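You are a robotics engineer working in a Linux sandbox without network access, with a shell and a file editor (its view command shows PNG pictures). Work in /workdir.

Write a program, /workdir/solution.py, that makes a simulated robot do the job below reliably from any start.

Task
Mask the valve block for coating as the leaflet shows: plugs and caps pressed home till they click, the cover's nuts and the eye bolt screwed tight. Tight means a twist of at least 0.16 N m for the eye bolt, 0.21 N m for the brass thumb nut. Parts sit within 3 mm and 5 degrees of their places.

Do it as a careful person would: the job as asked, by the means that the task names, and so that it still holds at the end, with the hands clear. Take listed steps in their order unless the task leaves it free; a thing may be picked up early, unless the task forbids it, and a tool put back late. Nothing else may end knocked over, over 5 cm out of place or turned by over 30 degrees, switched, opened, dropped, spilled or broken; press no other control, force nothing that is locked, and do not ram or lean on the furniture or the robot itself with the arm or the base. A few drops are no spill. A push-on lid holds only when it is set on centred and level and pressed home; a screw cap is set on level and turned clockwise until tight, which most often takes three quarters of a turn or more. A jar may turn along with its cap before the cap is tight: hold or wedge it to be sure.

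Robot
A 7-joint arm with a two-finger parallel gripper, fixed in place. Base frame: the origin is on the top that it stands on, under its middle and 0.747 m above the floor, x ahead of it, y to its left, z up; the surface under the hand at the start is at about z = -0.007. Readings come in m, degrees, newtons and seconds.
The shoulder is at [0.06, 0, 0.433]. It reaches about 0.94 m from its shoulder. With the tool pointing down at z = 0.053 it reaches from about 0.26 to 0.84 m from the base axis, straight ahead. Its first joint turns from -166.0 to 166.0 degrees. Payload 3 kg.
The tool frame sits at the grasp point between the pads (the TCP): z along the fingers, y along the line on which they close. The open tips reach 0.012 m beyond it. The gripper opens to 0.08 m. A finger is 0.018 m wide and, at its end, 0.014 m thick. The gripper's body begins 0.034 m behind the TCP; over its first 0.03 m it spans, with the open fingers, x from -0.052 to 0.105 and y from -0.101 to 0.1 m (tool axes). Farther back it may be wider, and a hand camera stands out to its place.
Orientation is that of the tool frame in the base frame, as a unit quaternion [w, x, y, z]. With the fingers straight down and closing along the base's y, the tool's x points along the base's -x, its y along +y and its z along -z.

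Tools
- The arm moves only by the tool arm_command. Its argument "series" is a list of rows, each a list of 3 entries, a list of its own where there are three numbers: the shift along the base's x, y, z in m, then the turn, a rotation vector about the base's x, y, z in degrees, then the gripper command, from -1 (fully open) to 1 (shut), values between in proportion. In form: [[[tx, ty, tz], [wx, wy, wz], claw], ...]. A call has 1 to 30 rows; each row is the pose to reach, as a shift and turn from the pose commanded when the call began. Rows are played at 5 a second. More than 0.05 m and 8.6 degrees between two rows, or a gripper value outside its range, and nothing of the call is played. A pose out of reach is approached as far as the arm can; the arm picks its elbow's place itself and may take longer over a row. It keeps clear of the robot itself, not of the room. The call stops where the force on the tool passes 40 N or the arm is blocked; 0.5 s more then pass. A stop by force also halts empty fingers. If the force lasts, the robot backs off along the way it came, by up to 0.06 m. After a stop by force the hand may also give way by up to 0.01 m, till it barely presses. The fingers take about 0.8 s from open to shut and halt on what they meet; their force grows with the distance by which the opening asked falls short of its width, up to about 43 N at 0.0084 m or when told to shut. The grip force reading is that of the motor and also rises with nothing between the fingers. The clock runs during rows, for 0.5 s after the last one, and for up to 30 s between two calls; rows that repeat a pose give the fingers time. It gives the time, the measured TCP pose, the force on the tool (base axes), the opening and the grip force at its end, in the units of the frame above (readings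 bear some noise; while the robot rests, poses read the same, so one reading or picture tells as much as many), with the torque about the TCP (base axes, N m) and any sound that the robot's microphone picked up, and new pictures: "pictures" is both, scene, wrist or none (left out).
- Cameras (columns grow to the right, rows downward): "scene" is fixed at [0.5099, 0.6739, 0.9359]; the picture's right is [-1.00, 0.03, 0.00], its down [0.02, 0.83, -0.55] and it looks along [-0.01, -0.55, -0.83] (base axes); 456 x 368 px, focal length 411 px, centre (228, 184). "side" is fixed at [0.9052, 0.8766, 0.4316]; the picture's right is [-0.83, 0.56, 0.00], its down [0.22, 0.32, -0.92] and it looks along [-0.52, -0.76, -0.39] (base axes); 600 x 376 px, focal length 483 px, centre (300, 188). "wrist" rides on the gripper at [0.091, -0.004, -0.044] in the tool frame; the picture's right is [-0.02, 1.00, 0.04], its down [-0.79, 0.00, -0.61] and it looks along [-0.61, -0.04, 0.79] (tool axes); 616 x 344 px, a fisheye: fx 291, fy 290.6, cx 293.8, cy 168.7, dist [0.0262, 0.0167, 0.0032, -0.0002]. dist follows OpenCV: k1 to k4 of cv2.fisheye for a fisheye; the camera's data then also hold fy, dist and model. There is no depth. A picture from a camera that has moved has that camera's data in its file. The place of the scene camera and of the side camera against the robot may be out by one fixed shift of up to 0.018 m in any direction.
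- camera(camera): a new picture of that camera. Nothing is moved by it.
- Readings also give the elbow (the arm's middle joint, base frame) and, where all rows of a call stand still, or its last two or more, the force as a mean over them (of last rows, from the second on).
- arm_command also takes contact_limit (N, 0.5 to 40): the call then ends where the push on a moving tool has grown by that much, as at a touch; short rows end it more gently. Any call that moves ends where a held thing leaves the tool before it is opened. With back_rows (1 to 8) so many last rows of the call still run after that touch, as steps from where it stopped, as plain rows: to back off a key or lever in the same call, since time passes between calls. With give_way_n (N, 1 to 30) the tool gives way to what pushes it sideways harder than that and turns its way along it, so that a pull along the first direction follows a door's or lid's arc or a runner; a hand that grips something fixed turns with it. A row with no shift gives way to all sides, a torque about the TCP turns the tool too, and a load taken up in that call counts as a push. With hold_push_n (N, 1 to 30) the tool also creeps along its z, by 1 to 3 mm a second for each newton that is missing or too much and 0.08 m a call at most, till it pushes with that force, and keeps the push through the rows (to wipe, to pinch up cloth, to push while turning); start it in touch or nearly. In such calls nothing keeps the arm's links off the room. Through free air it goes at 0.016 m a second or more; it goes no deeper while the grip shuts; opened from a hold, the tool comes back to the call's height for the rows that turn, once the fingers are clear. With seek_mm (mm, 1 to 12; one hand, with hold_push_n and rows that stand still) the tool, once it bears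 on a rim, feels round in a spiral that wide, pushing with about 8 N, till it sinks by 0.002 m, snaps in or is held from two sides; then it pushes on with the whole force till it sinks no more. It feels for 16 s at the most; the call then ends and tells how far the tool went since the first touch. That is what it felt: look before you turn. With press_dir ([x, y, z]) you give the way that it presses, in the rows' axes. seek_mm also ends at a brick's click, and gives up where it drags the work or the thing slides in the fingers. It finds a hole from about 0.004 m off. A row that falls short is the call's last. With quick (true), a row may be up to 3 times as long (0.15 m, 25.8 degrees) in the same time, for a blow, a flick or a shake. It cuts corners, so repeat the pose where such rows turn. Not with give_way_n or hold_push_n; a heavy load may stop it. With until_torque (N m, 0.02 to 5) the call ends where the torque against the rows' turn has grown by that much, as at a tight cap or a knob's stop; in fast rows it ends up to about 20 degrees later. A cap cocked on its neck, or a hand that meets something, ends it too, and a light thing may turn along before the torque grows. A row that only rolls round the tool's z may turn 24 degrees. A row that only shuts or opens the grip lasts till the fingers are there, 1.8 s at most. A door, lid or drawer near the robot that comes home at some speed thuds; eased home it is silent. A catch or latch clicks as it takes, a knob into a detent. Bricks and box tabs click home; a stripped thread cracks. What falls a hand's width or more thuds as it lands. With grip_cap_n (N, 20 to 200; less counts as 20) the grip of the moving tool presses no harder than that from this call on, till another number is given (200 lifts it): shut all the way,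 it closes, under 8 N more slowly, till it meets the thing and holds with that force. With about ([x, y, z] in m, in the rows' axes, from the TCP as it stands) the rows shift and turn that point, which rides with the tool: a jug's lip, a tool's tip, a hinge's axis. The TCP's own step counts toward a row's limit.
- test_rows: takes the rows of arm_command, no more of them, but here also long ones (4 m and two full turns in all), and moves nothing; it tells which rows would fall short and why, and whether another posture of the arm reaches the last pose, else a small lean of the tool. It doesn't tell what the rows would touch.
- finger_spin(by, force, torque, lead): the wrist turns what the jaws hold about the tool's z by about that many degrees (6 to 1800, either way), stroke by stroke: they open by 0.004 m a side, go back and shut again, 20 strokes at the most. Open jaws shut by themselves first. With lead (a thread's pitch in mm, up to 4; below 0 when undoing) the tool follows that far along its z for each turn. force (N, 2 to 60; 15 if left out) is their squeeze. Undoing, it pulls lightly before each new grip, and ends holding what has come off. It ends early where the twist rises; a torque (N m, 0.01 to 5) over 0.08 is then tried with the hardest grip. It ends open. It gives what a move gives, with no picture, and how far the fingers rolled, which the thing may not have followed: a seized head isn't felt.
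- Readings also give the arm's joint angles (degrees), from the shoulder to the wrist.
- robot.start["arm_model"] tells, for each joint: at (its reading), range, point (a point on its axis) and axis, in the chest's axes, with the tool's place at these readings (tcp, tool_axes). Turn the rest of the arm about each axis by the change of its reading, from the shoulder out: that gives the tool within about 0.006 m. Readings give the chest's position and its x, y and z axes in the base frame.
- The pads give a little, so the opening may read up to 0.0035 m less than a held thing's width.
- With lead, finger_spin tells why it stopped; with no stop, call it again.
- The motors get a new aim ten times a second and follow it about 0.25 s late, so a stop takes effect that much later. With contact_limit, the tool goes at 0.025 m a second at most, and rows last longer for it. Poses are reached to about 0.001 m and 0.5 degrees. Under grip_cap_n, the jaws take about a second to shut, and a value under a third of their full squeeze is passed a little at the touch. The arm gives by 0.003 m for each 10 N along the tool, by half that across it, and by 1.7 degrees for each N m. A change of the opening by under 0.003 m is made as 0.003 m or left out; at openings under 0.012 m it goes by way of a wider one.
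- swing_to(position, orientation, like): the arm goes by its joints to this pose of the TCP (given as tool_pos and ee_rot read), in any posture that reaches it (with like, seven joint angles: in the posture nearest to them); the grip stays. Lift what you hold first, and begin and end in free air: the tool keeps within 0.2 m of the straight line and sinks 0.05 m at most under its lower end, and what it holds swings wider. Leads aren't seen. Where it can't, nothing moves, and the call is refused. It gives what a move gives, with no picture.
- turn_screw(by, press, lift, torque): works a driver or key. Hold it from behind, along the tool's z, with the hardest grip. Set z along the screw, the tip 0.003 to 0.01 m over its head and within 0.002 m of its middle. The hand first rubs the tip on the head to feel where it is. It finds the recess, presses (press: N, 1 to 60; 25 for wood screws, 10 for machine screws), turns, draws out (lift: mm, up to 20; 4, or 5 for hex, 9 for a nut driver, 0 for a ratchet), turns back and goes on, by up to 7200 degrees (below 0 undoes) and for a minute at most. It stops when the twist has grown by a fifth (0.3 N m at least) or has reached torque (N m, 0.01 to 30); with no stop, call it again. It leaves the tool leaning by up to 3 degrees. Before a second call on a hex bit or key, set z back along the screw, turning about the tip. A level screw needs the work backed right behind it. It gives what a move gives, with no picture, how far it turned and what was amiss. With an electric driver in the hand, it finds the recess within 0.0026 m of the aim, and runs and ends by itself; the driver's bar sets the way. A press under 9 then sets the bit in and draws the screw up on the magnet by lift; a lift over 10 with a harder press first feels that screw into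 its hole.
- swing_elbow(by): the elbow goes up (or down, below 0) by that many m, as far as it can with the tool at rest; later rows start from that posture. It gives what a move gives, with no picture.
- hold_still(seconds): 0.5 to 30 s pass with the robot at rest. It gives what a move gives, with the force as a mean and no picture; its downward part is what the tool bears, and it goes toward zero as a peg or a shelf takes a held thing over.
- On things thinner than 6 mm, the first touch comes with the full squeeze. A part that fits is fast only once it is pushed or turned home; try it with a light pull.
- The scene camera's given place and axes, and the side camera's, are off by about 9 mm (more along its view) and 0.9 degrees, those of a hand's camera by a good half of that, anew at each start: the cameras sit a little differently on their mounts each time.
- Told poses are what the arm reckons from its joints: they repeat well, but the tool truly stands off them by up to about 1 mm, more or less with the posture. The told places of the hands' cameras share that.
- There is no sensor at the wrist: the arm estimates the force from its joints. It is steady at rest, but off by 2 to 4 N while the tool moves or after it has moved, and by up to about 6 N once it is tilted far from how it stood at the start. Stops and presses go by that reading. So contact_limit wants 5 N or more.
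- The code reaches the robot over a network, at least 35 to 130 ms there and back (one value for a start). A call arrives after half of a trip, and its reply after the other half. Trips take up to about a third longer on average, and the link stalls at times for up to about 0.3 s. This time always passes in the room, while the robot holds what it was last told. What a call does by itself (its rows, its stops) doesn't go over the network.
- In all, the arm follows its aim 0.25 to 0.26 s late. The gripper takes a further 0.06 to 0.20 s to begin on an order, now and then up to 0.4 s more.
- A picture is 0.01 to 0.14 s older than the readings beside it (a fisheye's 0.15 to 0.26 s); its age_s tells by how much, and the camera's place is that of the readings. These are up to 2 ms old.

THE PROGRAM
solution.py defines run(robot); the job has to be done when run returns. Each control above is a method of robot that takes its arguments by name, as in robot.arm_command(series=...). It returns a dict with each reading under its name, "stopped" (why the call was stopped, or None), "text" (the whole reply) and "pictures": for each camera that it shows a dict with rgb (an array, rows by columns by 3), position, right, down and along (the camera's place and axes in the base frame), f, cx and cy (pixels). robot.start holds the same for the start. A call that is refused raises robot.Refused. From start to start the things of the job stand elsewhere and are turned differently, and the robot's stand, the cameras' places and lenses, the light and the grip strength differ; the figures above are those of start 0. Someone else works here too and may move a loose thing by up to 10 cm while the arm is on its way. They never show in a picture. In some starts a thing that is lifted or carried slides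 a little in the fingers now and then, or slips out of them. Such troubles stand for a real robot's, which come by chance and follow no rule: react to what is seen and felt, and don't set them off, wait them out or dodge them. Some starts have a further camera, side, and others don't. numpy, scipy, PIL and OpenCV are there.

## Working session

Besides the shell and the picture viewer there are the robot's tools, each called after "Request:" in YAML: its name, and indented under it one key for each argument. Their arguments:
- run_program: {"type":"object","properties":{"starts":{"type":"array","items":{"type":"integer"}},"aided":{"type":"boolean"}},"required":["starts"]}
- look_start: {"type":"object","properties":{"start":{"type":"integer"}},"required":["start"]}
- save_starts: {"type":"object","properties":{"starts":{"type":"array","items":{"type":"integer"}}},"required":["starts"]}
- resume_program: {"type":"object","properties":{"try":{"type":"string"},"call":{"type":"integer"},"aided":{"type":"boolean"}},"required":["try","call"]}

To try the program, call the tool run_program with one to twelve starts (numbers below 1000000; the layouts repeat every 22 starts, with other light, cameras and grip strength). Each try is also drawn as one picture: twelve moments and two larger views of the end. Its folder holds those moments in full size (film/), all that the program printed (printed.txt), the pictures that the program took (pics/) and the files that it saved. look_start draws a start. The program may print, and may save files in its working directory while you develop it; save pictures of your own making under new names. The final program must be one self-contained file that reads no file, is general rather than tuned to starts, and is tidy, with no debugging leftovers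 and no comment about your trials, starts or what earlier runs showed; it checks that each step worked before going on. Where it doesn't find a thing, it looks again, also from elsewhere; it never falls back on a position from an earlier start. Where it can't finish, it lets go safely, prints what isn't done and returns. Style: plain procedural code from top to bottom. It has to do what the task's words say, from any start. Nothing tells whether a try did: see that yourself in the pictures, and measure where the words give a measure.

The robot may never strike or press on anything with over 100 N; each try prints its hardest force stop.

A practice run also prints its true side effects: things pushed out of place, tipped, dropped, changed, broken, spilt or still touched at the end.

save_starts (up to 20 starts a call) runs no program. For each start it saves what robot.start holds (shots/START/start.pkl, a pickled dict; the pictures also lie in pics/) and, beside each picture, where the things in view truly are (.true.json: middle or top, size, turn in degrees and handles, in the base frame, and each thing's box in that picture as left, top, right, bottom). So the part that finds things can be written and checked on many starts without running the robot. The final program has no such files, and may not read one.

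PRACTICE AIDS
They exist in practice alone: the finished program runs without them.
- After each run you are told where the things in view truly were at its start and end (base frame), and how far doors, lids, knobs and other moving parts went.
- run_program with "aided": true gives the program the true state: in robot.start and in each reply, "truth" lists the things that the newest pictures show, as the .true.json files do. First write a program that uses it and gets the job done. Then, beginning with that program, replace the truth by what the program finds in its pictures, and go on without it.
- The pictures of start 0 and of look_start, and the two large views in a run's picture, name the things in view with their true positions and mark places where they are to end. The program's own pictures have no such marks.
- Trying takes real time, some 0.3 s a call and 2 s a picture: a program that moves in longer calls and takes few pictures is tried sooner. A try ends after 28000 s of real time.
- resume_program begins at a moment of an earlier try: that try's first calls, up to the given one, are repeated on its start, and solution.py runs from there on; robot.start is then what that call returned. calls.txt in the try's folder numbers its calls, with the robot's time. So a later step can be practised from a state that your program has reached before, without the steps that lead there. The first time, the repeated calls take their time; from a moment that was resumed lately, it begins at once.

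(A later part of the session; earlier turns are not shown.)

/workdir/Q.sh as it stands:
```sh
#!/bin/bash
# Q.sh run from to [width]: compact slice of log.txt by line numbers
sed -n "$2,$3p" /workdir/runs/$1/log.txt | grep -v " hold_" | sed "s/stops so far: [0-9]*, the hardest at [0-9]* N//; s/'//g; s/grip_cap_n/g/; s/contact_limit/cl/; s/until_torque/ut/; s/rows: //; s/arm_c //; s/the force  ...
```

```bash
cd /workdir && grep -n "=====" runs/041_start105/log.txt | tail -3; sed -n '/===== nut/,$p' runs/041_start105/log.txt | head -90 | cut -c1-230
```

```text
582:   # ===== cap 599 864.0 15:24
631:   # ===== cover 649 935.7 15:25
656:   # ===== nut 669 969.4 15:25
   # ===== nut 669 969.4 15:25
670 970.5 swing {'q': [41, 20, 0, 152, 15, 4, -71], 'dq': 0, 'err': 0.6} [0.3915, 0.2551, 0.1308] F [-1.1, 1.2, -0.9] M -0.05 o 0.0554 0.1
671 973.0 swing {'q': [40, 40, -21, 141, 2, -13, -138], 'dq': 14, 'err': 0.7} [0.5428, 0.1098, 0.0845] F [0.7, 2.1, 0.4] M -0.24 o 0.0554 0.0
   # likeliest 1 nut 0.91 tilt 0 [0.587, 0.099, 0.009]
674 975.4 swing {'q': [39, 39, -23, 134, 1, -8, -137], 'dq': 1, 'err': 0.7} [0.6019, 0.1209, 0.115] F [-0.6, 0.2, -0.2] M 0.09 o 0.0554 0.1
675 977.4 swing {'q': [15, 42, -4, 110, 0, 47, -189], 'dq': 0, 'err': 0.4} [0.5875, 0.095, 0.0831] F [0.2, 1.6, 1.1] M 0.14 o 0.0554 0.0
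   # likeliest 2 nut 0.91 tilt 0 [0.587, 0.099, 0.009]
   # by_its_holes [-0.2  0.1]
   # inspect
678 980.1 arm_c {'grip_cap_n': 200, 'rows': (2, [0, 0, 0], 0.0, -0.09)} [0.5876, 0.0949, 0.0832] F [0.4, 1.3, 1.1] M 0.14 o 0.0436 0.0
679 981.8 swing {'q': [16, 42, -4, 123, 10, 15, -149], 'dq': 1, 'err': 0.5} [0.5871, 0.0985, 0.0551] F [0.1, 1.2, -0.1] M 0.23 o 0.0436 0.1
   # refit 0.91 [ 0.2 -0.1  0. ]
682 983.7 arm_c {'rows': (1, [0.2, -0.1, -15.0], 0.0, -0.09)} [0.5873, 0.0981, 0.0396] F [-0.4, 1.7, 0.0] M 0.18 o 0.0436 0.0
683 985.6 arm_c {'contact_limit': 9, 'rows': (7, [0.0, 0.0, -25.0], 0.0, -0.09)} [0.5871, 0.0982, 0.0148] F [0.2, 1.4, 0.8] M 0.13 o 0.0436 0.1
684 987.0 arm_c {'grip_cap_n': 200, 'rows': (2, [0, 0, 0], 0.0, 1.0)} [0.5872, 0.0982, 0.0149] F [0.1, 1.2, 0.9] M 0.13 o 0.0274 31.2
685 988.3 arm_c {'rows': (4, [0.0, 0.0, 40.0], 0.0, 1.0)} [0.5861, 0.0987, 0.0549] F [0.4, 0.2, -2.5] M 0.03 o 0.0274 30.6
   # pick
686 990.3 swing {'q': [34, 14, -1, 157, 5, 5, -148], 'dq': 3, 'err': 0.6} [0.3989, 0.2147, 0.1529] F [1.5, 1.2, -0.4] M 0.01 o 0.0274 31.0
687 991.2 swing {'q': [34, 16, 0, 163, 5, 0, -147], 'dq': 4, 'err': 1.0} [0.3458, 0.1854, 0.122] F [1.0, 0.9, -0.8] M 0.11 o 0.0274 31.2
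688 992.2 arm_c {'rows': (2, [0.0, 0.0, -27.5], 0.0, 1.0)} [0.3458, 0.1856, 0.0952] F [0.8, 1.0, 0.9] M 0.03 o 0.0274 31.4
689 994.1 arm_c {'contact_limit': 8, 'rows': (7, [0.0, 0.0, -12.5], 0.0, 1.0)} [0.3462, 0.1859, 0.0827] F [0.5, 1.0, 0.5] M -0.01 o 0.0274 30.2
690 995.3 arm_c {'grip_cap_n': 200, 'rows': (2, [0, 0, 0], 0.0, 0.09)} [0.3463, 0.1859, 0.0827] F [0.6, 1.1, 1.1] M -0.01 o 0.0364 0.0
691 996.8 arm_c {'rows': (4, [0.0, 0.0, 40.0], 0.0, 0.09)} [0.346, 0.1856, 0.1227] F [-1.2, 0.9, -0.9] M -0.03 o 0.0364 0.1
   # set_in None
692 997.8 swing {'q': [35, 18, 0, 163, 8, 0, -150], 'dq': 0, 'err': 0.2} [0.3463, 0.1859, 0.1163] F [-0.1, 1.5, 0.1] M 0.02 o 0.0364 0.0
693 998.7 arm_c {'grip_cap_n': 200, 'rows': (2, [0, 0, 0], 0.0, 0.08)} [0.3462, 0.1859, 0.1165] F [0.0, 1.5, 0.2] M 0.01 o 0.0364 0.0
696 1002.6 arm_c {'contact_limit': 9, 'rows': (11, [0.0, 0.0, -40.0], 0.0, 0.08)} [0.3461, 0.1863, 0.0762] F [1.0, 1.3, -0.2] M -0.04 o 0.0364 0.1
697 1003.7 arm_c {'grip_cap_n': 200, 'rows': (2, [0, 0, 0], 0.0, 1.0)} [0.3458, 0.1856, 0.0763] F [0.9, 1.4, 0.0] M -0.08 o 0.0277 31.0
698 1006.8 arm_c {'until_torque': 0.6, 'rows': (12, [-0.0, -0.0, -0.9], 259.0, 1.0)} [0.346, 0.1857, 0.0754] F [0.1, 2.9, 0.2] M 0.02 o 0.0277 31.4
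699 1007.9 arm_c {'grip_cap_n': 200, 'rows': (2, [0, 0, 0], 0.0, 0.08)} [0.346, 0.1856, 0.0753] F [-0.5, 2.0, 0.2] M 0.0 o 0.0367 0.1
700 1009.1 arm_c {'grip_cap_n': 200, 'rows': (2, [0, 0, 0], 0.0, 1.0)} [0.346, 0.1856, 0.0753] F [-0.6, 2.1, 0.5] M 0.01 o 0.0277 31.2
701 1010.2 arm_c {'until_torque': 0.6, 'rows': (3, [-0.0, -0.0, -0.2], 61.1, 1.0)} [0.3458, 0.1857, 0.0751] F [1.4, 1.4, 0.3] M -0.17 o 0.0277 31.4
702 1011.4 arm_c {'grip_cap_n': 200, 'rows': (2, [0, 0, 0], 0.0, 0.08)} [0.3458, 0.1857, 0.075] F [1.2, 1.4, 0.4] M -0.15 o 0.0367 0.1
703 1014.7 arm_c {'rows': (14, [0.0, 0.0, 1.1], 308.0, 0.08)} [0.346, 0.1856, 0.0762] F [0.6, 0.6, 0.4] M 0.02 o 0.0367 0.1
704 1015.8 arm_c {'grip_cap_n': 200, 'rows': (2, [0, 0, 0], 0.0, 1.0)} [0.3459, 0.1858, 0.0763] F [-1.3, 1.2, 0.0] M -0.01 o 0.0281 30.8
705 1019.2 arm_c {'until_torque': 0.6, 'rows': (14, [-0.0, -0.0, -1.1], 307.7, 1.0)} [0.3458, 0.1856, 0.0754] F [-0.4, 1.5, 1.0] M -0.04 o 0.0281 31.3
706 1020.3 arm_c {'grip_cap_n': 200, 'rows': (2, [0, 0, 0], 0.0, 0.08)} [0.3458, 0.1855, 0.0753] F [0.1, 1.1, -0.2] M -0.08 o 0.0371 0.2
707 1021.7 arm_c {'grip_cap_n': 200, 'rows': (2, [0, 0, 0], 0.0, 1.0)} [0.3458, 0.1856, 0.0753] F [0.4, 1.4, -0.2] M -0.08 o 0.0281 30.8
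708 1022.7 arm_c {'until_torque': 0.6, 'rows': (3, [-0.0, -0.0, -0.2], 58.5, 1.0)} [0.3459, 0.1855, 0.0752] F [3.0, 1.8, 2.5] M -0.14 o 0.0281 31.2 out of reach, approached as far as the arm can: row 1 (row 1: joint 7 at its end (
709 1024.2 arm_c {'grip_cap_n': 200, 'rows': (2, [0, 0, 0], 0.0, 0.08)} [0.3459, 0.1855, 0.0752] F [0.3, 0.6, 0.0] M -0.11 o 0.0371 0.1
710 1025.4 arm_c {'grip_cap_n': 200, 'rows': (2, [0, 0, 0], 0.0, 1.0)} [0.3459, 0.1855, 0.0752] F [0.7, 0.9, 0.0] M -0.12 o 0.0281 30.9
711 1027.5 arm_c {'until_torque': 0.6, 'rows': (3, [-0.0, -0.0, -0.2], 47.2, 1.0)} [0.3456, 0.1853, 0.075] F [0.5, -0.7, 5.2] M -0.03 o 0.0281 30.9
712 1029.4 arm_c {'grip_cap_n': 200, 'rows': (2, [0, 0, 0], 0.0, 0.08)} [0.3455, 0.1852, 0.0749] F [0.9, 1.6, 0.0] M -0.08 o 0.0371 0.0
713 1030.8 arm_c {'grip_cap_n': 200, 'rows': (2, [0, 0, 0], 0.0, 1.0)} [0.3456, 0.1852, 0.0749] F [1.0, 1.8, -0.1] M -0.08 o 0.0281 30.6
714 1031.9 arm_c {'until_torque': 0.6, 'rows': (3, [-0.0, -0.0, -0.2], 58.6, 1.0)} [0.3458, 0.1854, 0.0746] F [-3.1, 0.5, 3.3] M 0.03 o 0.0281 30.8 out of reach, approached as far as the arm can: row 3 (row 3: joint 5, 7 at its en
715 1033.5 arm_c {'grip_cap_n': 200, 'rows': (2, [0, 0, 0], 0.0, 0.08)} [0.3458, 0.1854, 0.0745] F [0.3, 0.6, 0.4] M 0.03 o 0.0371 0.1
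716 1034.8 arm_c {'grip_cap_n': 200, 'rows': (2, [0, 0, 0], 0.0, 1.0)} [0.3458, 0.1854, 0.0745] F [0.2, 0.5, 0.4] M 0.04 o 0.0281 30.7
717 1035.6 arm_c {'until_torque': 0.6, 'rows': (3, [-0.0, -0.0, -0.2], 47.2, 1.0)} [0.3458, 0.1854, 0.0745] F [-3.3, 2.5, 1.0] M -0.04 o 0.0281 30.6 out of reach, approached as far as the arm can: row 1 (row 1: joint 5, 7 at its e
718 1037.1 arm_c {'grip_cap_n': 200, 'rows': (2, [0, 0, 0], 0.0, 0.08)} [0.3458, 0.1854, 0.0745] F [0.2, 1.1, 1.4] M -0.03 o 0.0371 0.2
719 1038.3 arm_c {'grip_cap_n': 200, 'rows': (2, [0, 0, 0], 0.0, 1.0)} [0.3458, 0.1854, 0.0745] F [0.0, 1.0, 1.6] M -0.05 o 0.0281 30.7
720 1039.0 arm_c {'until_torque': 0.6, 'rows': (3, [-0.0, -0.0, -0.2], 47.6, 1.0)} [0.3458, 0.1854, 0.0745] F [-5.3, 4.6, 4.9] M 0.01 o 0.0281 31.0 out of reach, approached as far as the arm can: row 1 (row 1: joint 5, 7 at its en
721 1040.2 arm_c {'grip_cap_n': 200, 'rows': (2, [0, 0, 0], 0.0, 0.08)} [0.3465, 0.1848, 0.0742] F [-0.9, 1.4, 0.4] M 0.03 o 0.0371 0.0
722 1041.3 arm_c {'grip_cap_n': 200, 'rows': (2, [0, 0, 0], 0.0, 1.0)} [0.3461, 0.1843, 0.0743] F [-3.4, -0.4, 0.8] M 0.07 o 0.0281 31.5
723 1042.0 arm_c {'until_torque': 0.6, 'rows': (3, [-0.0, -0.0, -0.2], 47.9, 1.0)} [0.3461, 0.1843, 0.0743] F [-4.7, 2.1, 0.7] M 0.1 o 0.0281 31.4 out of reach, approached as far as the arm can: row 1 (row 1: joint 5, 7 at its end
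724 1043.2 arm_c {'grip_cap_n': 200, 'rows': (2, [0, 0, 0], 0.0, 0.08)} [0.3469, 0.184, 0.0745] F [-1.6, 1.0, 0.6] M 0.11 o 0.0367 0.0
725 1044.5 arm_c {'grip_cap_n': 200, 'rows': (2, [0, 0, 0], 0.0, 1.0)} [0.3464, 0.1837, 0.0743] F [-3.2, -0.3, 0.8] M 0.14 o 0.0277 31.4
726 1045.3 arm_c {'until_torque': 0.6, 'rows': (3, [-0.0, -0.0, -0.2], 47.8, 1.0)} [0.3464, 0.1837, 0.0743] F [-5.2, -0.1, 1.2] M 0.13 o 0.0277 30.8 out of reach, approached as far as the arm can: row 1 (row 1: joint 5, 7 at its e
727 1046.8 arm_c {'grip_cap_n': 200, 'rows': (2, [0, 0, 0], 0.0, 0.08)} [0.3464, 0.1837, 0.0742] F [0.1, 0.7, 0.1] M 0.16 o 0.0367 0.1
728 1048.0 arm_c {'grip_cap_n': 200, 'rows': (2, [0, 0, 0], 0.0, 1.0)} [0.3464, 0.1837, 0.0742] F [0.0, 0.7, 0.3] M 0.16 o 0.0277 30.8
729 1048.7 arm_c {'until_torque': 0.6, 'rows': (3, [-0.0, -0.0, -0.2], 47.8, 1.0)} [0.3464, 0.1836, 0.0742] F [-2.6, 2.5, 0.5] M 0.15 o 0.0277 31.1 out of reach, approached as far as the arm can: row 1 (row 1: joint 5, 7 at its en
730 1049.9 arm_c {'grip_cap_n': 200, 'rows': (2, [0, 0, 0], 0.0, 0.08)} [0.3471, 0.1832, 0.0742] F [-0.7, 1.4, -0.5] M 0.15 o 0.0367 0.0
731 1051.2 arm_c {'grip_cap_n': 200, 'rows': (2, [0, 0, 0], 0.0, 1.0)} [0.3466, 0.1828, 0.0742] F [-2.6, 0.6, 0.3] M 0.19 o 0.0277 31.1
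732 1052.0 arm_c {'until_torque': 0.6, 'rows': (3, [-0.0, -0.0, -0.2], 48.3, 1.0)} [0.3466, 0.1828, 0.0742] F [-3.6, 2.7, 0.1] M 0.2 o 0.0277 31.2 out of reach, approached as far as the arm can: row 1 (row 1: joint 5, 7 at its end
733 1053.1 arm_c {'grip_cap_n': 200, 'rows': (2, [0, 0, 0], 0.0, 0.08)} [0.3481, 0.1818, 0.074] F [-0.6, 2.3, -0.2] M 0.11 o 0.0367 0.2
   # stroke 0 0.09 519
734 1054.2 arm_c {'grip_cap_n': 200, 'rows': (2, [0, 0, 0], 0.0, 1.0)} [0.3475, 0.1811, 0.074] F [-3.5, 0.1, 0.3] M 0.08 o 0.0277 30.4
735 1055.0 arm_c {'until_torque': 0.6, 'rows': (3, [-0.0, -0.0, -0.2], 48.3, 1.0)} [0.3474, 0.1811, 0.074] F [-4.8, 0.3, -1.0] M 0.05 o 0.0274 31.2 out of reach, approached as far as the arm can: row 1 (row 1: joint 5, 7 at its en
736 1056.6 arm_c {'grip_cap_n': 200, 'rows': (2, [0, 0, 0], 0.0, 0.08)} [0.3474, 0.1811, 0.074] F [-1.3, 1.6, -1.1] M 0.07 o 0.0364 0.1
737 1057.9 arm_c {'grip_cap_n': 200, 'rows': (2, [0, 0, 0], 0.0, 1.0)} [0.3474, 0.1811, 0.0739] F [-1.4, 1.6, -1.0] M 0.06 o 0.0274 31.3
738 1058.7 arm_c {'until_torque': 0.6, 'rows': (3, [-0.0, -0.0, -0.2], 48.4, 1.0)} [0.3474, 0.1811, 0.0739] F [-3.7, 4.2, -0.9] M 0.0 o 0.0274 31.3 out of reach, approached as far as the arm can: row 1 (row 1: joint 5, 7 at its en
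739 1060.2 arm_c {'grip_cap_n': 200, 'rows': (2, [0, 0, 0], 0.0, 0.08)} [0.3474, 0.1811, 0.0739] F [-1.2, 1.5, -0.3] M 0.01 o 0.0364 0.1
740 1061.4 arm_c {'grip_cap_n': 200, 'rows': (2, [0, 0, 0], 0.0, 1.0)} [0.3474, 0.1811, 0.0739] F [-1.2, 1.5, -0.3] M -0.01 o 0.0274 31.3
741 1062.1 arm_c {'until_torque': 0.6, 'rows': (3, [-0.0, -0.0, -0.2], 48.4, 1.0)} [0.3474, 0.1811, 0.0738] F [-4.8, 3.0, 1.3] M 0.0 o 0.0274 31.1 out of reach, approached as far as the arm can: row 1 (row 1: joint 5, 7 at its end
742 1063.7 arm_c {'grip_cap_n': 200, 'rows': (2, [0, 0, 0], 0.0, 0.08)} [0.3474, 0.1811, 0.0738] F [-0.9, 1.0, -0.2] M 0.01 o 0.0364 0.1
743 1064.8 arm_c {'grip_cap_n': 200, 'rows': (2, [0, 0, 0], 0.0, 1.0)} [0.3474, 0.1811, 0.0738] F [-0.9, 1.0, -0.1] M -0.01 o 0.0274 31.0
744 1065.5 arm_c {'until_torque': 0.6, 'rows': (3, [-0.0, -0.0, -0.2], 48.6, 1.0)} [0.3474, 0.1811, 0.0738] F [-3.5, 3.1, -0.4] M -0.02 o 0.0274 31.1 out of reach, approached as far as the arm can: row 1 (row 1: joint 5, 7 at its 
745 1067.1 arm_c {'grip_cap_n': 200, 'rows': (2, [0, 0, 0], 0.0, 0.08)} [0.3474, 0.1811, 0.0737] F [-0.7, 1.4, -0.8] M -0.03 o 0.0364 0.1
746 1068.2 arm_c {'grip_cap_n': 200, 'rows': (2, [0, 0, 0], 0.0, 1.0)} [0.3474, 0.1811, 0.0737] F [-0.7, 1.5, -0.7] M -0.01 o 0.0274 31.2
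747 1069.0 arm_c {'until_torque': 0.6, 'rows': (3, [-0.0, -0.0, -0.2], 48.6, 1.0)} [0.3474, 0.1811, 0.0737] F [-1.9, 1.2, -1.2] M -0.08 o 0.0274 31.1 out of reach, approached as far as the arm can: row 1 (row 1: joint 5, 7 at its 
748 1070.6 arm_c {'grip_cap_n': 200, 'rows': (2, [0, 0, 0], 0.0, 0.08)} [0.3474, 0.1811, 0.0736] F [0.3, 1.7, -1.3] M -0.11 o 0.0364 0.2
749 1071.7 arm_c {'grip_cap_n': 200, 'rows': (2, [0, 0, 0], 0.0, 1.0)} [0.3474, 0.1811, 0.0736] F [0.2, 1.6, -1.2] M -0.11 o 0.0274 31.4
750 1072.4 arm_c {'until_torque': 0.6, 'rows': (3, [-0.0, -0.0, -0.2], 48.5, 1.0)} [0.3474, 0.1811, 0.0736] F [-0.7, 1.9, -1.2] M -0.16 o 0.0274 31.3 out of reach, approached as far as the arm can: row 1 (row 1: joint 5, 7 at its 
751 1074.0 arm_c {'grip_cap_n': 200, 'rows': (2, [0, 0, 0], 0.0, 0.08)} [0.3474, 0.1811, 0.0735] F [0.4, 1.5, -1.2] M -0.14 o 0.0364 0.1
752 1075.2 arm_c {'grip_cap_n': 200, 'rows': (2, [0, 0, 0], 0.0, 1.0)} [0.3474, 0.1811, 0.0735] F [0.6, 1.5, -1.1] M -0.15 o 0.0274 31.4
753 1075.9 arm_c {'until_torque': 0.6, 'rows': (3, [-0.0, -0.0, -0.2], 48.8, 1.0)} [0.3474, 0.1811, 0.0735] F [-5.4, 6.5, 3.8] M -0.02 o 0.0274 31.1 out of reach, approached as far as the arm can: row 1 (row 1: joint 5, 7 at its e
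754 1077.5 arm_c {'grip_cap_n': 200, 'rows': (2, [0, 0, 0], 0.0, 0.08)} [0.3471, 0.181, 0.0735] F [-0.5, 1.5, -0.5] M -0.14 o 0.0364 0.2
   # stroke 0 0.12 518
755 1078.6 arm_c {'grip_cap_n': 200, 'rows': (2, [0, 0, 0], 0.0, 1.0)} [0.3472, 0.181, 0.0735] F [-0.4, 1.6, -0.3] M -0.14 o 0.0274 30.9
756 1079.3 arm_c {'until_torque': 0.6, 'rows': (3, [-0.0, -0.0, -0.2], 48.8, 1.0)} [0.3472, 0.181, 0.0734] F [-5.3, 6.4, 2.7] M -0.13 o 0.0274 31.3 out of reach, approached as far as the arm can: row 1 (row 1: joint 5, 7 at its en
757 1080.5 arm_c {'grip_cap_n': 200, 'rows': (2, [0, 0, 0], 0.0, 0.08)} [0.348, 0.1806, 0.0734] F [-0.5, 0.8, -0.4] M -0.13 o 0.0364 0.1
```

```bash
cd /workdir && for s in 105 106 107 108 109 111; do echo "== $s"; sed '/===== nut/,$d' runs/041_start$s/log.txt | grep -n "TROUBLE" | cut -c1-120 | head -20; done; grep -h -o "heard: .*" runs/04[01]_start*/log.txt | sed 's/stops so far.*//' | cut -c1-80| sort | uniq -c; ls runs/041_start109 | head -30
```

```text
== 105
534:   # TROUBLE in set_in the cap does not go onto its stud
== 106
== 107
449:   # TROUBLE in set_in the cap does not go onto its stud
481:   # TROUBLE in set_in a swing ended short: the held thing left the tool; the commanded pose is now the measured one
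658:   # TROUBLE in inspect no nut is to be made out where one was seen
660:   # TROUBLE in inspect there is no place to look from
661:   # TROUBLE in inspect there is no place to look from
749:   # TROUBLE in inspect there is no place to look from
750:   # TROUBLE in inspect there is no place to look from
840:   # TROUBLE in pick the hand could not rise: stopped in row 4: the held thing left the tool; the commanded pose is 
== 108
445:   # TROUBLE in set_in the cap does not go onto its stud
544:   # TROUBLE in press_home a move ended short: None
574:   # TROUBLE in set_in the cap does not go onto its stud
647:   # TROUBLE in set_in the cap does not go onto its stud
711:   # TROUBLE in set_in the cap does not go onto its stud
788:   # TROUBLE in set_in the cap does not go onto its stud
831:   # TROUBLE in set_in the cap does not go onto its stud
881:   # TROUBLE in set_in the cap does not go onto its stud
968:   # TROUBLE in set_in the cap does not go onto its stud
1007:   # TROUBLE in set_in the cap does not go onto its stud
1056:   # TROUBLE in set_in the cap does not go onto its stud
1069:   # TROUBLE in inspect no cap is to be made out where one was seen
1115:   # TROUBLE in set_in the cap does not go onto its stud
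1161:   # TROUBLE in press_home a move ended short: None
1167:   # TROUBLE in inspect no cap is to be made out where one was seen
1171:   # TROUBLE in inspect no cap is to be made out where one was seen
1175:   # TROUBLE in inspect no cap is to be made out where one was seen
1221:   # TROUBLE in set_in the cap does not go onto its stud
1269:   # TROUBLE in set_in the cap does not go onto its stud
1308:   # TROUBLE in set_in the cap does not go onto its stud
== 109
== 111
     53 heard: snap 
      3 heard: snap stopped in row 10: the force on the tool changed by as much as was a
      1 heard: snap stopped in row 11: the force on the tool changed by as much as was a
      3 heard: snap stopped in row 12: the force on the tool changed by as much as was a
      7 heard: snap stopped in row 13: the force on the tool changed by as much as was a
     10 heard: snap stopped in row 14: the force on the tool changed by as much as was a
      5 heard: snap stopped in row 15: the force on the tool changed by as much as was a
      1 heard: snap stopped in row 16: the force on the tool changed by as much as was a
      1 heard: snap stopped in row 5: it sank and bears again, or is held from two sides
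      4 heard: snap stopped in row 8: the force on the tool changed by as much as was as
      4 heard: snap stopped in row 9: the force on the tool changed by as much as was as
calls.txt
ck_141.pkl
ck_193.pkl
ck_243.pkl
ck_291.pkl
ck_323.pkl
ck_374.pkl
ck_39.pkl
ck_437.pkl
ck_504.pkl
ck_581.pkl
ck_631.pkl
ck_653.pkl
ck_89.pkl
film
film.png
log.txt
pics
printed.txt
solution.py
```

```bash
cd /workdir && grep -n "=====\|heard" runs/041_start109/log.txt | sed "s/'//g; s/stops so far.*heard/heard/" | cut -c1-210 | head -40; grep -h "joints allow" runs/0*/printed.txt | head -3
```

```text
15:   # ===== red 39 48.3 15:16
63:88 120.6 arm_c {contact_limit: 20, rows: (16, [0.0, 0.0, -15.0], 0.0, 1.0)} [0.4973, 0.2061, 0.0649] F [0.7, -0.4, 2.7] M -0.07 o 0.0006 1.2 heard: snap stops so far: 1, the hardest at 63 N stopped in row 12
66:   # ===== red 89 122.1 15:17
123:140 200.3 arm_c {contact_limit: 20, rows: (16, [0.0, 0.0, -15.0], 0.0, 1.0)} [0.5613, 0.2131, 0.0648] F [0.0, 1.3, 1.4] M -0.04 o 0.0 29.8 heard: snap stops so far: 1, the hardest at 63 N stopped in row 15:
126:   # ===== blue 141 201.7 15:18
183:192 281.0 arm_c {contact_limit: 20, rows: (16, [0.0, 0.0, -15.0], 0.0, 1.0)} [0.4656, 0.2037, 0.0649] F [-0.8, 0.5, 2.5] M 0.02 o 0.0 30.0 heard: snap stops so far: 1, the hardest at 63 N stopped in row 14:
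186:   # ===== blue 193 282.3 15:19
241:242 356.9 arm_c {contact_limit: 28, rows: (16, [0.0, 0.0, -15.0], 0.0, 1.0)} [0.5312, 0.1718, 0.0648] F [-0.3, 1.0, 2.2] M -0.11 o 0.0 29.0 heard: snap stops so far: 1, the hardest at 63 N stopped in row 15
244:   # ===== blue 243 358.3 15:19
297:290 428.1 arm_c {contact_limit: 20, rows: (16, [0.0, 0.0, -15.0], 0.0, 1.0)} [0.4936, 0.2438, 0.0655] F [0.5, 0.7, 0.4] M -0.09 o 0.0 27.4 heard: snap stops so far: 1, the hardest at 63 N stopped in row 13:
300:   # ===== green 291 429.5 15:20
333:322 477.1 arm_c {contact_limit: 20, rows: (16, [0.0, 0.0, -15.0], 0.0, 1.0)} [0.5006, 0.1688, 0.0649] F [0.0, 0.5, 0.9] M -0.03 o 0.0 28.8 heard: snap stops so far: 1, the hardest at 63 N stopped in row 11:
336:   # ===== green 323 478.4 15:20
392:373 553.6 arm_c {contact_limit: 20, rows: (16, [0.0, 0.0, -15.0], 0.0, 1.0)} [0.5292, 0.21, 0.0646] F [1.1, 0.7, -0.3] M -0.04 o 0.0 28.7 heard: snap stops so far: 1, the hardest at 63 N stopped in row 13: 
395:   # ===== cap 374 555.0 15:21
464:436 648.0 arm_c {contact_limit: 20, rows: (16, [0.0, 0.0, -15.0], 0.0, 1.0)} [0.462, 0.2424, 0.0698] F [-0.1, 0.6, 4.3] M 0.06 o 0.0 29.2 heard: snap stops so far: 1, the hardest at 63 N stopped in row 13: 
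467:   # ===== cap 437 649.4 15:22
541:503 739.8 arm_c {contact_limit: 20, rows: (16, [0.0, 0.0, -15.0], 0.0, 1.0)} [0.4694, 0.1642, 0.0685] F [1.0, 1.3, 1.3] M -0.11 o 0.0 30.0 heard: snap stops so far: 1, the hardest at 63 N stopped in row 13:
544:   # ===== cap 504 741.2 15:22
628:580 847.5 arm_c {contact_limit: 20, rows: (16, [0.0, 0.0, -15.0], 0.0, 1.0)} [0.5562, 0.2522, 0.0685] F [1.6, -0.2, 0.0] M 0.21 o 0.0 29.7 heard: snap stops so far: 1, the hardest at 63 N stopped in row 13:
631:   # ===== cap 581 848.8 15:23
683:630 917.6 arm_c {contact_limit: 28, rows: (16, [0.0, 0.0, -15.0], 0.0, 1.0)} [0.5642, 0.174, 0.0686] F [0.2, 0.2, 0.4] M 0.02 o 0.0 29.7 heard: snap stops so far: 1, the hardest at 63 N stopped in row 15: t
686:   # ===== cover 631 919.0 15:24
715:   # ===== nut 653 957.6 15:25
joints allow a turn about the tool's z of: [230.0, -110.0]
joints allow a turn about the tool's z of: [230.0, -110.0]
```

```bash
cd /workdir && for d in runs/04[01]_start*; do echo == $d; grep -n -m1 "stops so far" $d/log.txt | sed "s/'//g" | cut -c1-330; done; ./Q.sh 041_start109 40 64 170
```

```text
== runs/040_start101
83:109 173.0 arm_c {contact_limit: 16, rows: (11, [0.0, 0.0, -20.0], 0.0, 1.0)} [0.3088, 0.2585, 0.0687] F [-0.2, -0.6, 1.0] M -0.02 o 0.0 0.0 heard: snap stops so far: 1, the hardest at 48 N stopped in row 8: the force on the tool passed its limit at 48 N (the readings are from after the stop); the commanded pose is now the mea
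== runs/040_start102
372:391 590.1 arm_c {contact_limit: 16, rows: (10, [0.0, 0.0, -20.0], 0.0, 1.0)} [0.534, 0.1713, 0.076] F [-1.0, 0.8, 1.2] M 0.12 o 0.0 0.1 heard: snap stops so far: 1, the hardest at 40 N stopped in row 8: the force on the tool passed its limit at 40 N (the readings are from after the stop); the commanded pose is now the measur
== runs/040_start103
213:236 352.2 arm_c {contact_limit: 16, rows: (10, [0.0, 0.0, -20.0], 0.0, 1.0)} [0.4764, -0.0846, 0.0651] F [-1.1, -0.7, 1.5] M -0.09 o 0.0032 0.0 heard: snap stops so far: 1, the hardest at 48 N stopped in row 8: the force on the tool passed its limit at 48 N (the readings are from after the stop); the commanded pose is now th
== runs/041_start105
== runs/041_start106
122:146 217.4 arm_c {contact_limit: 20, rows: (16, [0.0, 0.0, -15.0], 0.0, 1.0)} [0.4183, 0.3063, 0.0649] F [-0.3, 0.5, 1.8] M -0.09 o 0.0 0.0 heard: snap stops so far: 1, the hardest at 40 N stopped in row 11: the force on the tool passed its limit at 40 N (the readings are from after the stop); the commanded pose is now the me
== runs/041_start107
44:70 95.4 arm_c {contact_limit: 20, rows: (16, [0.0, 0.0, -15.0], 0.0, 1.0)} [0.521, 0.0223, 0.0762] F [-1.4, -1.0, -0.8] M 0.2 o 0.0 0.1 heard: snap stops so far: 1, the hardest at 40 N stopped in row 11: the force on the tool passed its limit at 40 N (the readings are from after the stop); the commanded pose is now the measur
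== runs/041_start108
382:402 676.1 arm_c {contact_limit: 20, rows: (16, [0.0, 0.0, -15.0], 0.0, 1.0)} [0.4347, 0.3572, 0.0662] F [-1.3, -0.2, 0.0] M -0.03 o 0.0 0.1 heard: snap stops so far: 1, the hardest at 40 N stopped in row 14: the force on the tool passed its limit at 40 N (the readings are from after the stop); the commanded pose is now the m
== runs/041_start109
63:88 120.6 arm_c {contact_limit: 20, rows: (16, [0.0, 0.0, -15.0], 0.0, 1.0)} [0.4973, 0.2061, 0.0649] F [0.7, -0.4, 2.7] M -0.07 o 0.0006 1.2 heard: snap stops so far: 1, the hardest at 63 N stopped in row 12: the force on the tool passed its limit at 63 N (the readings are from after the stop); the commanded pose is now the m
== runs/041_start111
# likeliest 2 red .96 tilt 90 [.651 -.003 .005]
# inspect
66 87.2 {g: 200 (2 [0 0 0] .0 .33)} [.6581 .0035 .0582] F [1.5 .4 1.5] M .07 o .027 .0
67 88.7 swing {q: [-1 50 2 87 -2 33 -18] dq: 0 err: .5} [.7987 .0041 .1587] F [-.4 .1 -.7] M .09 o .027 .0
68 90.5 swing {q: [2 65 2 72 -13 77 -13] dq: 1 err: .4} [.6643 .0025 .0494] F [.9 -1.6 1.5] M .03 o .027 .1
# refit .97 [ 0.  0. -0.]
71 92.5 {(1 [.0 -.0 -15.0] .0 .33)} [.6644 .0033 .0345] F [-.3 -.4 2.7] M .04 o .027 .1
72 94.4 {cl: 9 (7 [.0 .0 -25.0] .0 .33)} [.6642 .0031 .0094] F [1.0 .0 1.1] M .28 o .027 .1
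73 96.4 {g: 20 (2 [0 0 0] .0 1.0)} [.6642 .0032 .0094] F [.9 .1 1.3] M .28 o .0102 18.7
74 97.8 {(4 [.0 .0 40.0] .0 1.0)} [.6643 .0029 .0491] F [1.8 .3 -.4] M .07 o .0102 18.5
# pick
75 98.9 swing {q: [2 59 2 76 -12 80 -13] dq: 0 err: .5} [.665 .0022 .0999] F [1.4 1.0 1.0] M .07 o .0102 18.3
76 101.5 swing {q: [10 57 4 81 -6 86 -93] dq: 1 err: .7} [.5916 .1148 .0914] F [1.3 -1.1 1.7] M -.09 o .0102 18.2
77 104.2 swing {q: [18 56 6 87 1 91 -173] dq: 2 err: .6} [.5007 .2069 .0929] F [2.0 -1.2 -.5] M -.04 o .0102 18.8
78 105.2 {(2 [.0 .0 -23.3] .0 1.0)} [.5007 .2068 .0697] F [2.2 .7 1.9] M .21 o .0102 19.3
79 107.5 {cl: 8 (9 [.0 .0 -16.7] .0 1.0)} [.5006 .2072 .0528] F [.5 .6 2.7] M .35 o .0105 19.7
80 108.7 {g: 200 (2 [0 0 0] .0 .51)} [.5006 .2072 .0528] F [.5 .6 2.8] M .37 o .0195 .1
81 110.0 {(4 [.0 .0 40.0] .0 .51)} [.5006 .2073 .0929] F [.8 -.3 .6] M .02 o .0195 .0
# set_in None
82 112.7 swing {q: [23 30 1 129 -2 17 -168] dq: 0 err: .8} [.5519 .2289 .1346] F [-.6 -.3 -1.4] M -.19 o .0195 .1
83 113.7 swing {q: [25 30 0 137 0 13 -170] dq: 2 err: .3} [.4966 .206 .1037] F [1.7 .5 .3] M .08 o .0195 .0
84 115.1 {g: 200 (2 [0 0 0] .0 1.0)} [.4968 .206 .1038] F [1.6 .7 .5] M .07 o .0 26.5
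87 117.8 {(5 [.0 .0 -35.0] .0 1.0)} [.4972 .2058 .0692] F [1.3 -.2 1.2] M .11 o .0 26.8
88 120.6 {cl: 20 (16 [.0 .0 -15.0] .0 1.0)} [.4973 .2061 .0649] F [.7 -.4 2.7] M -.07 o .0006 1.2 heard: snap  stopped in row 12: the force on the tool passed its limit a
89 122.1 {(4 [-.6 .1 39.0] .2 1.0)} [.4968 .2064 .1038] F [.4 .5 .4] M -.07 o .0 .1 
```

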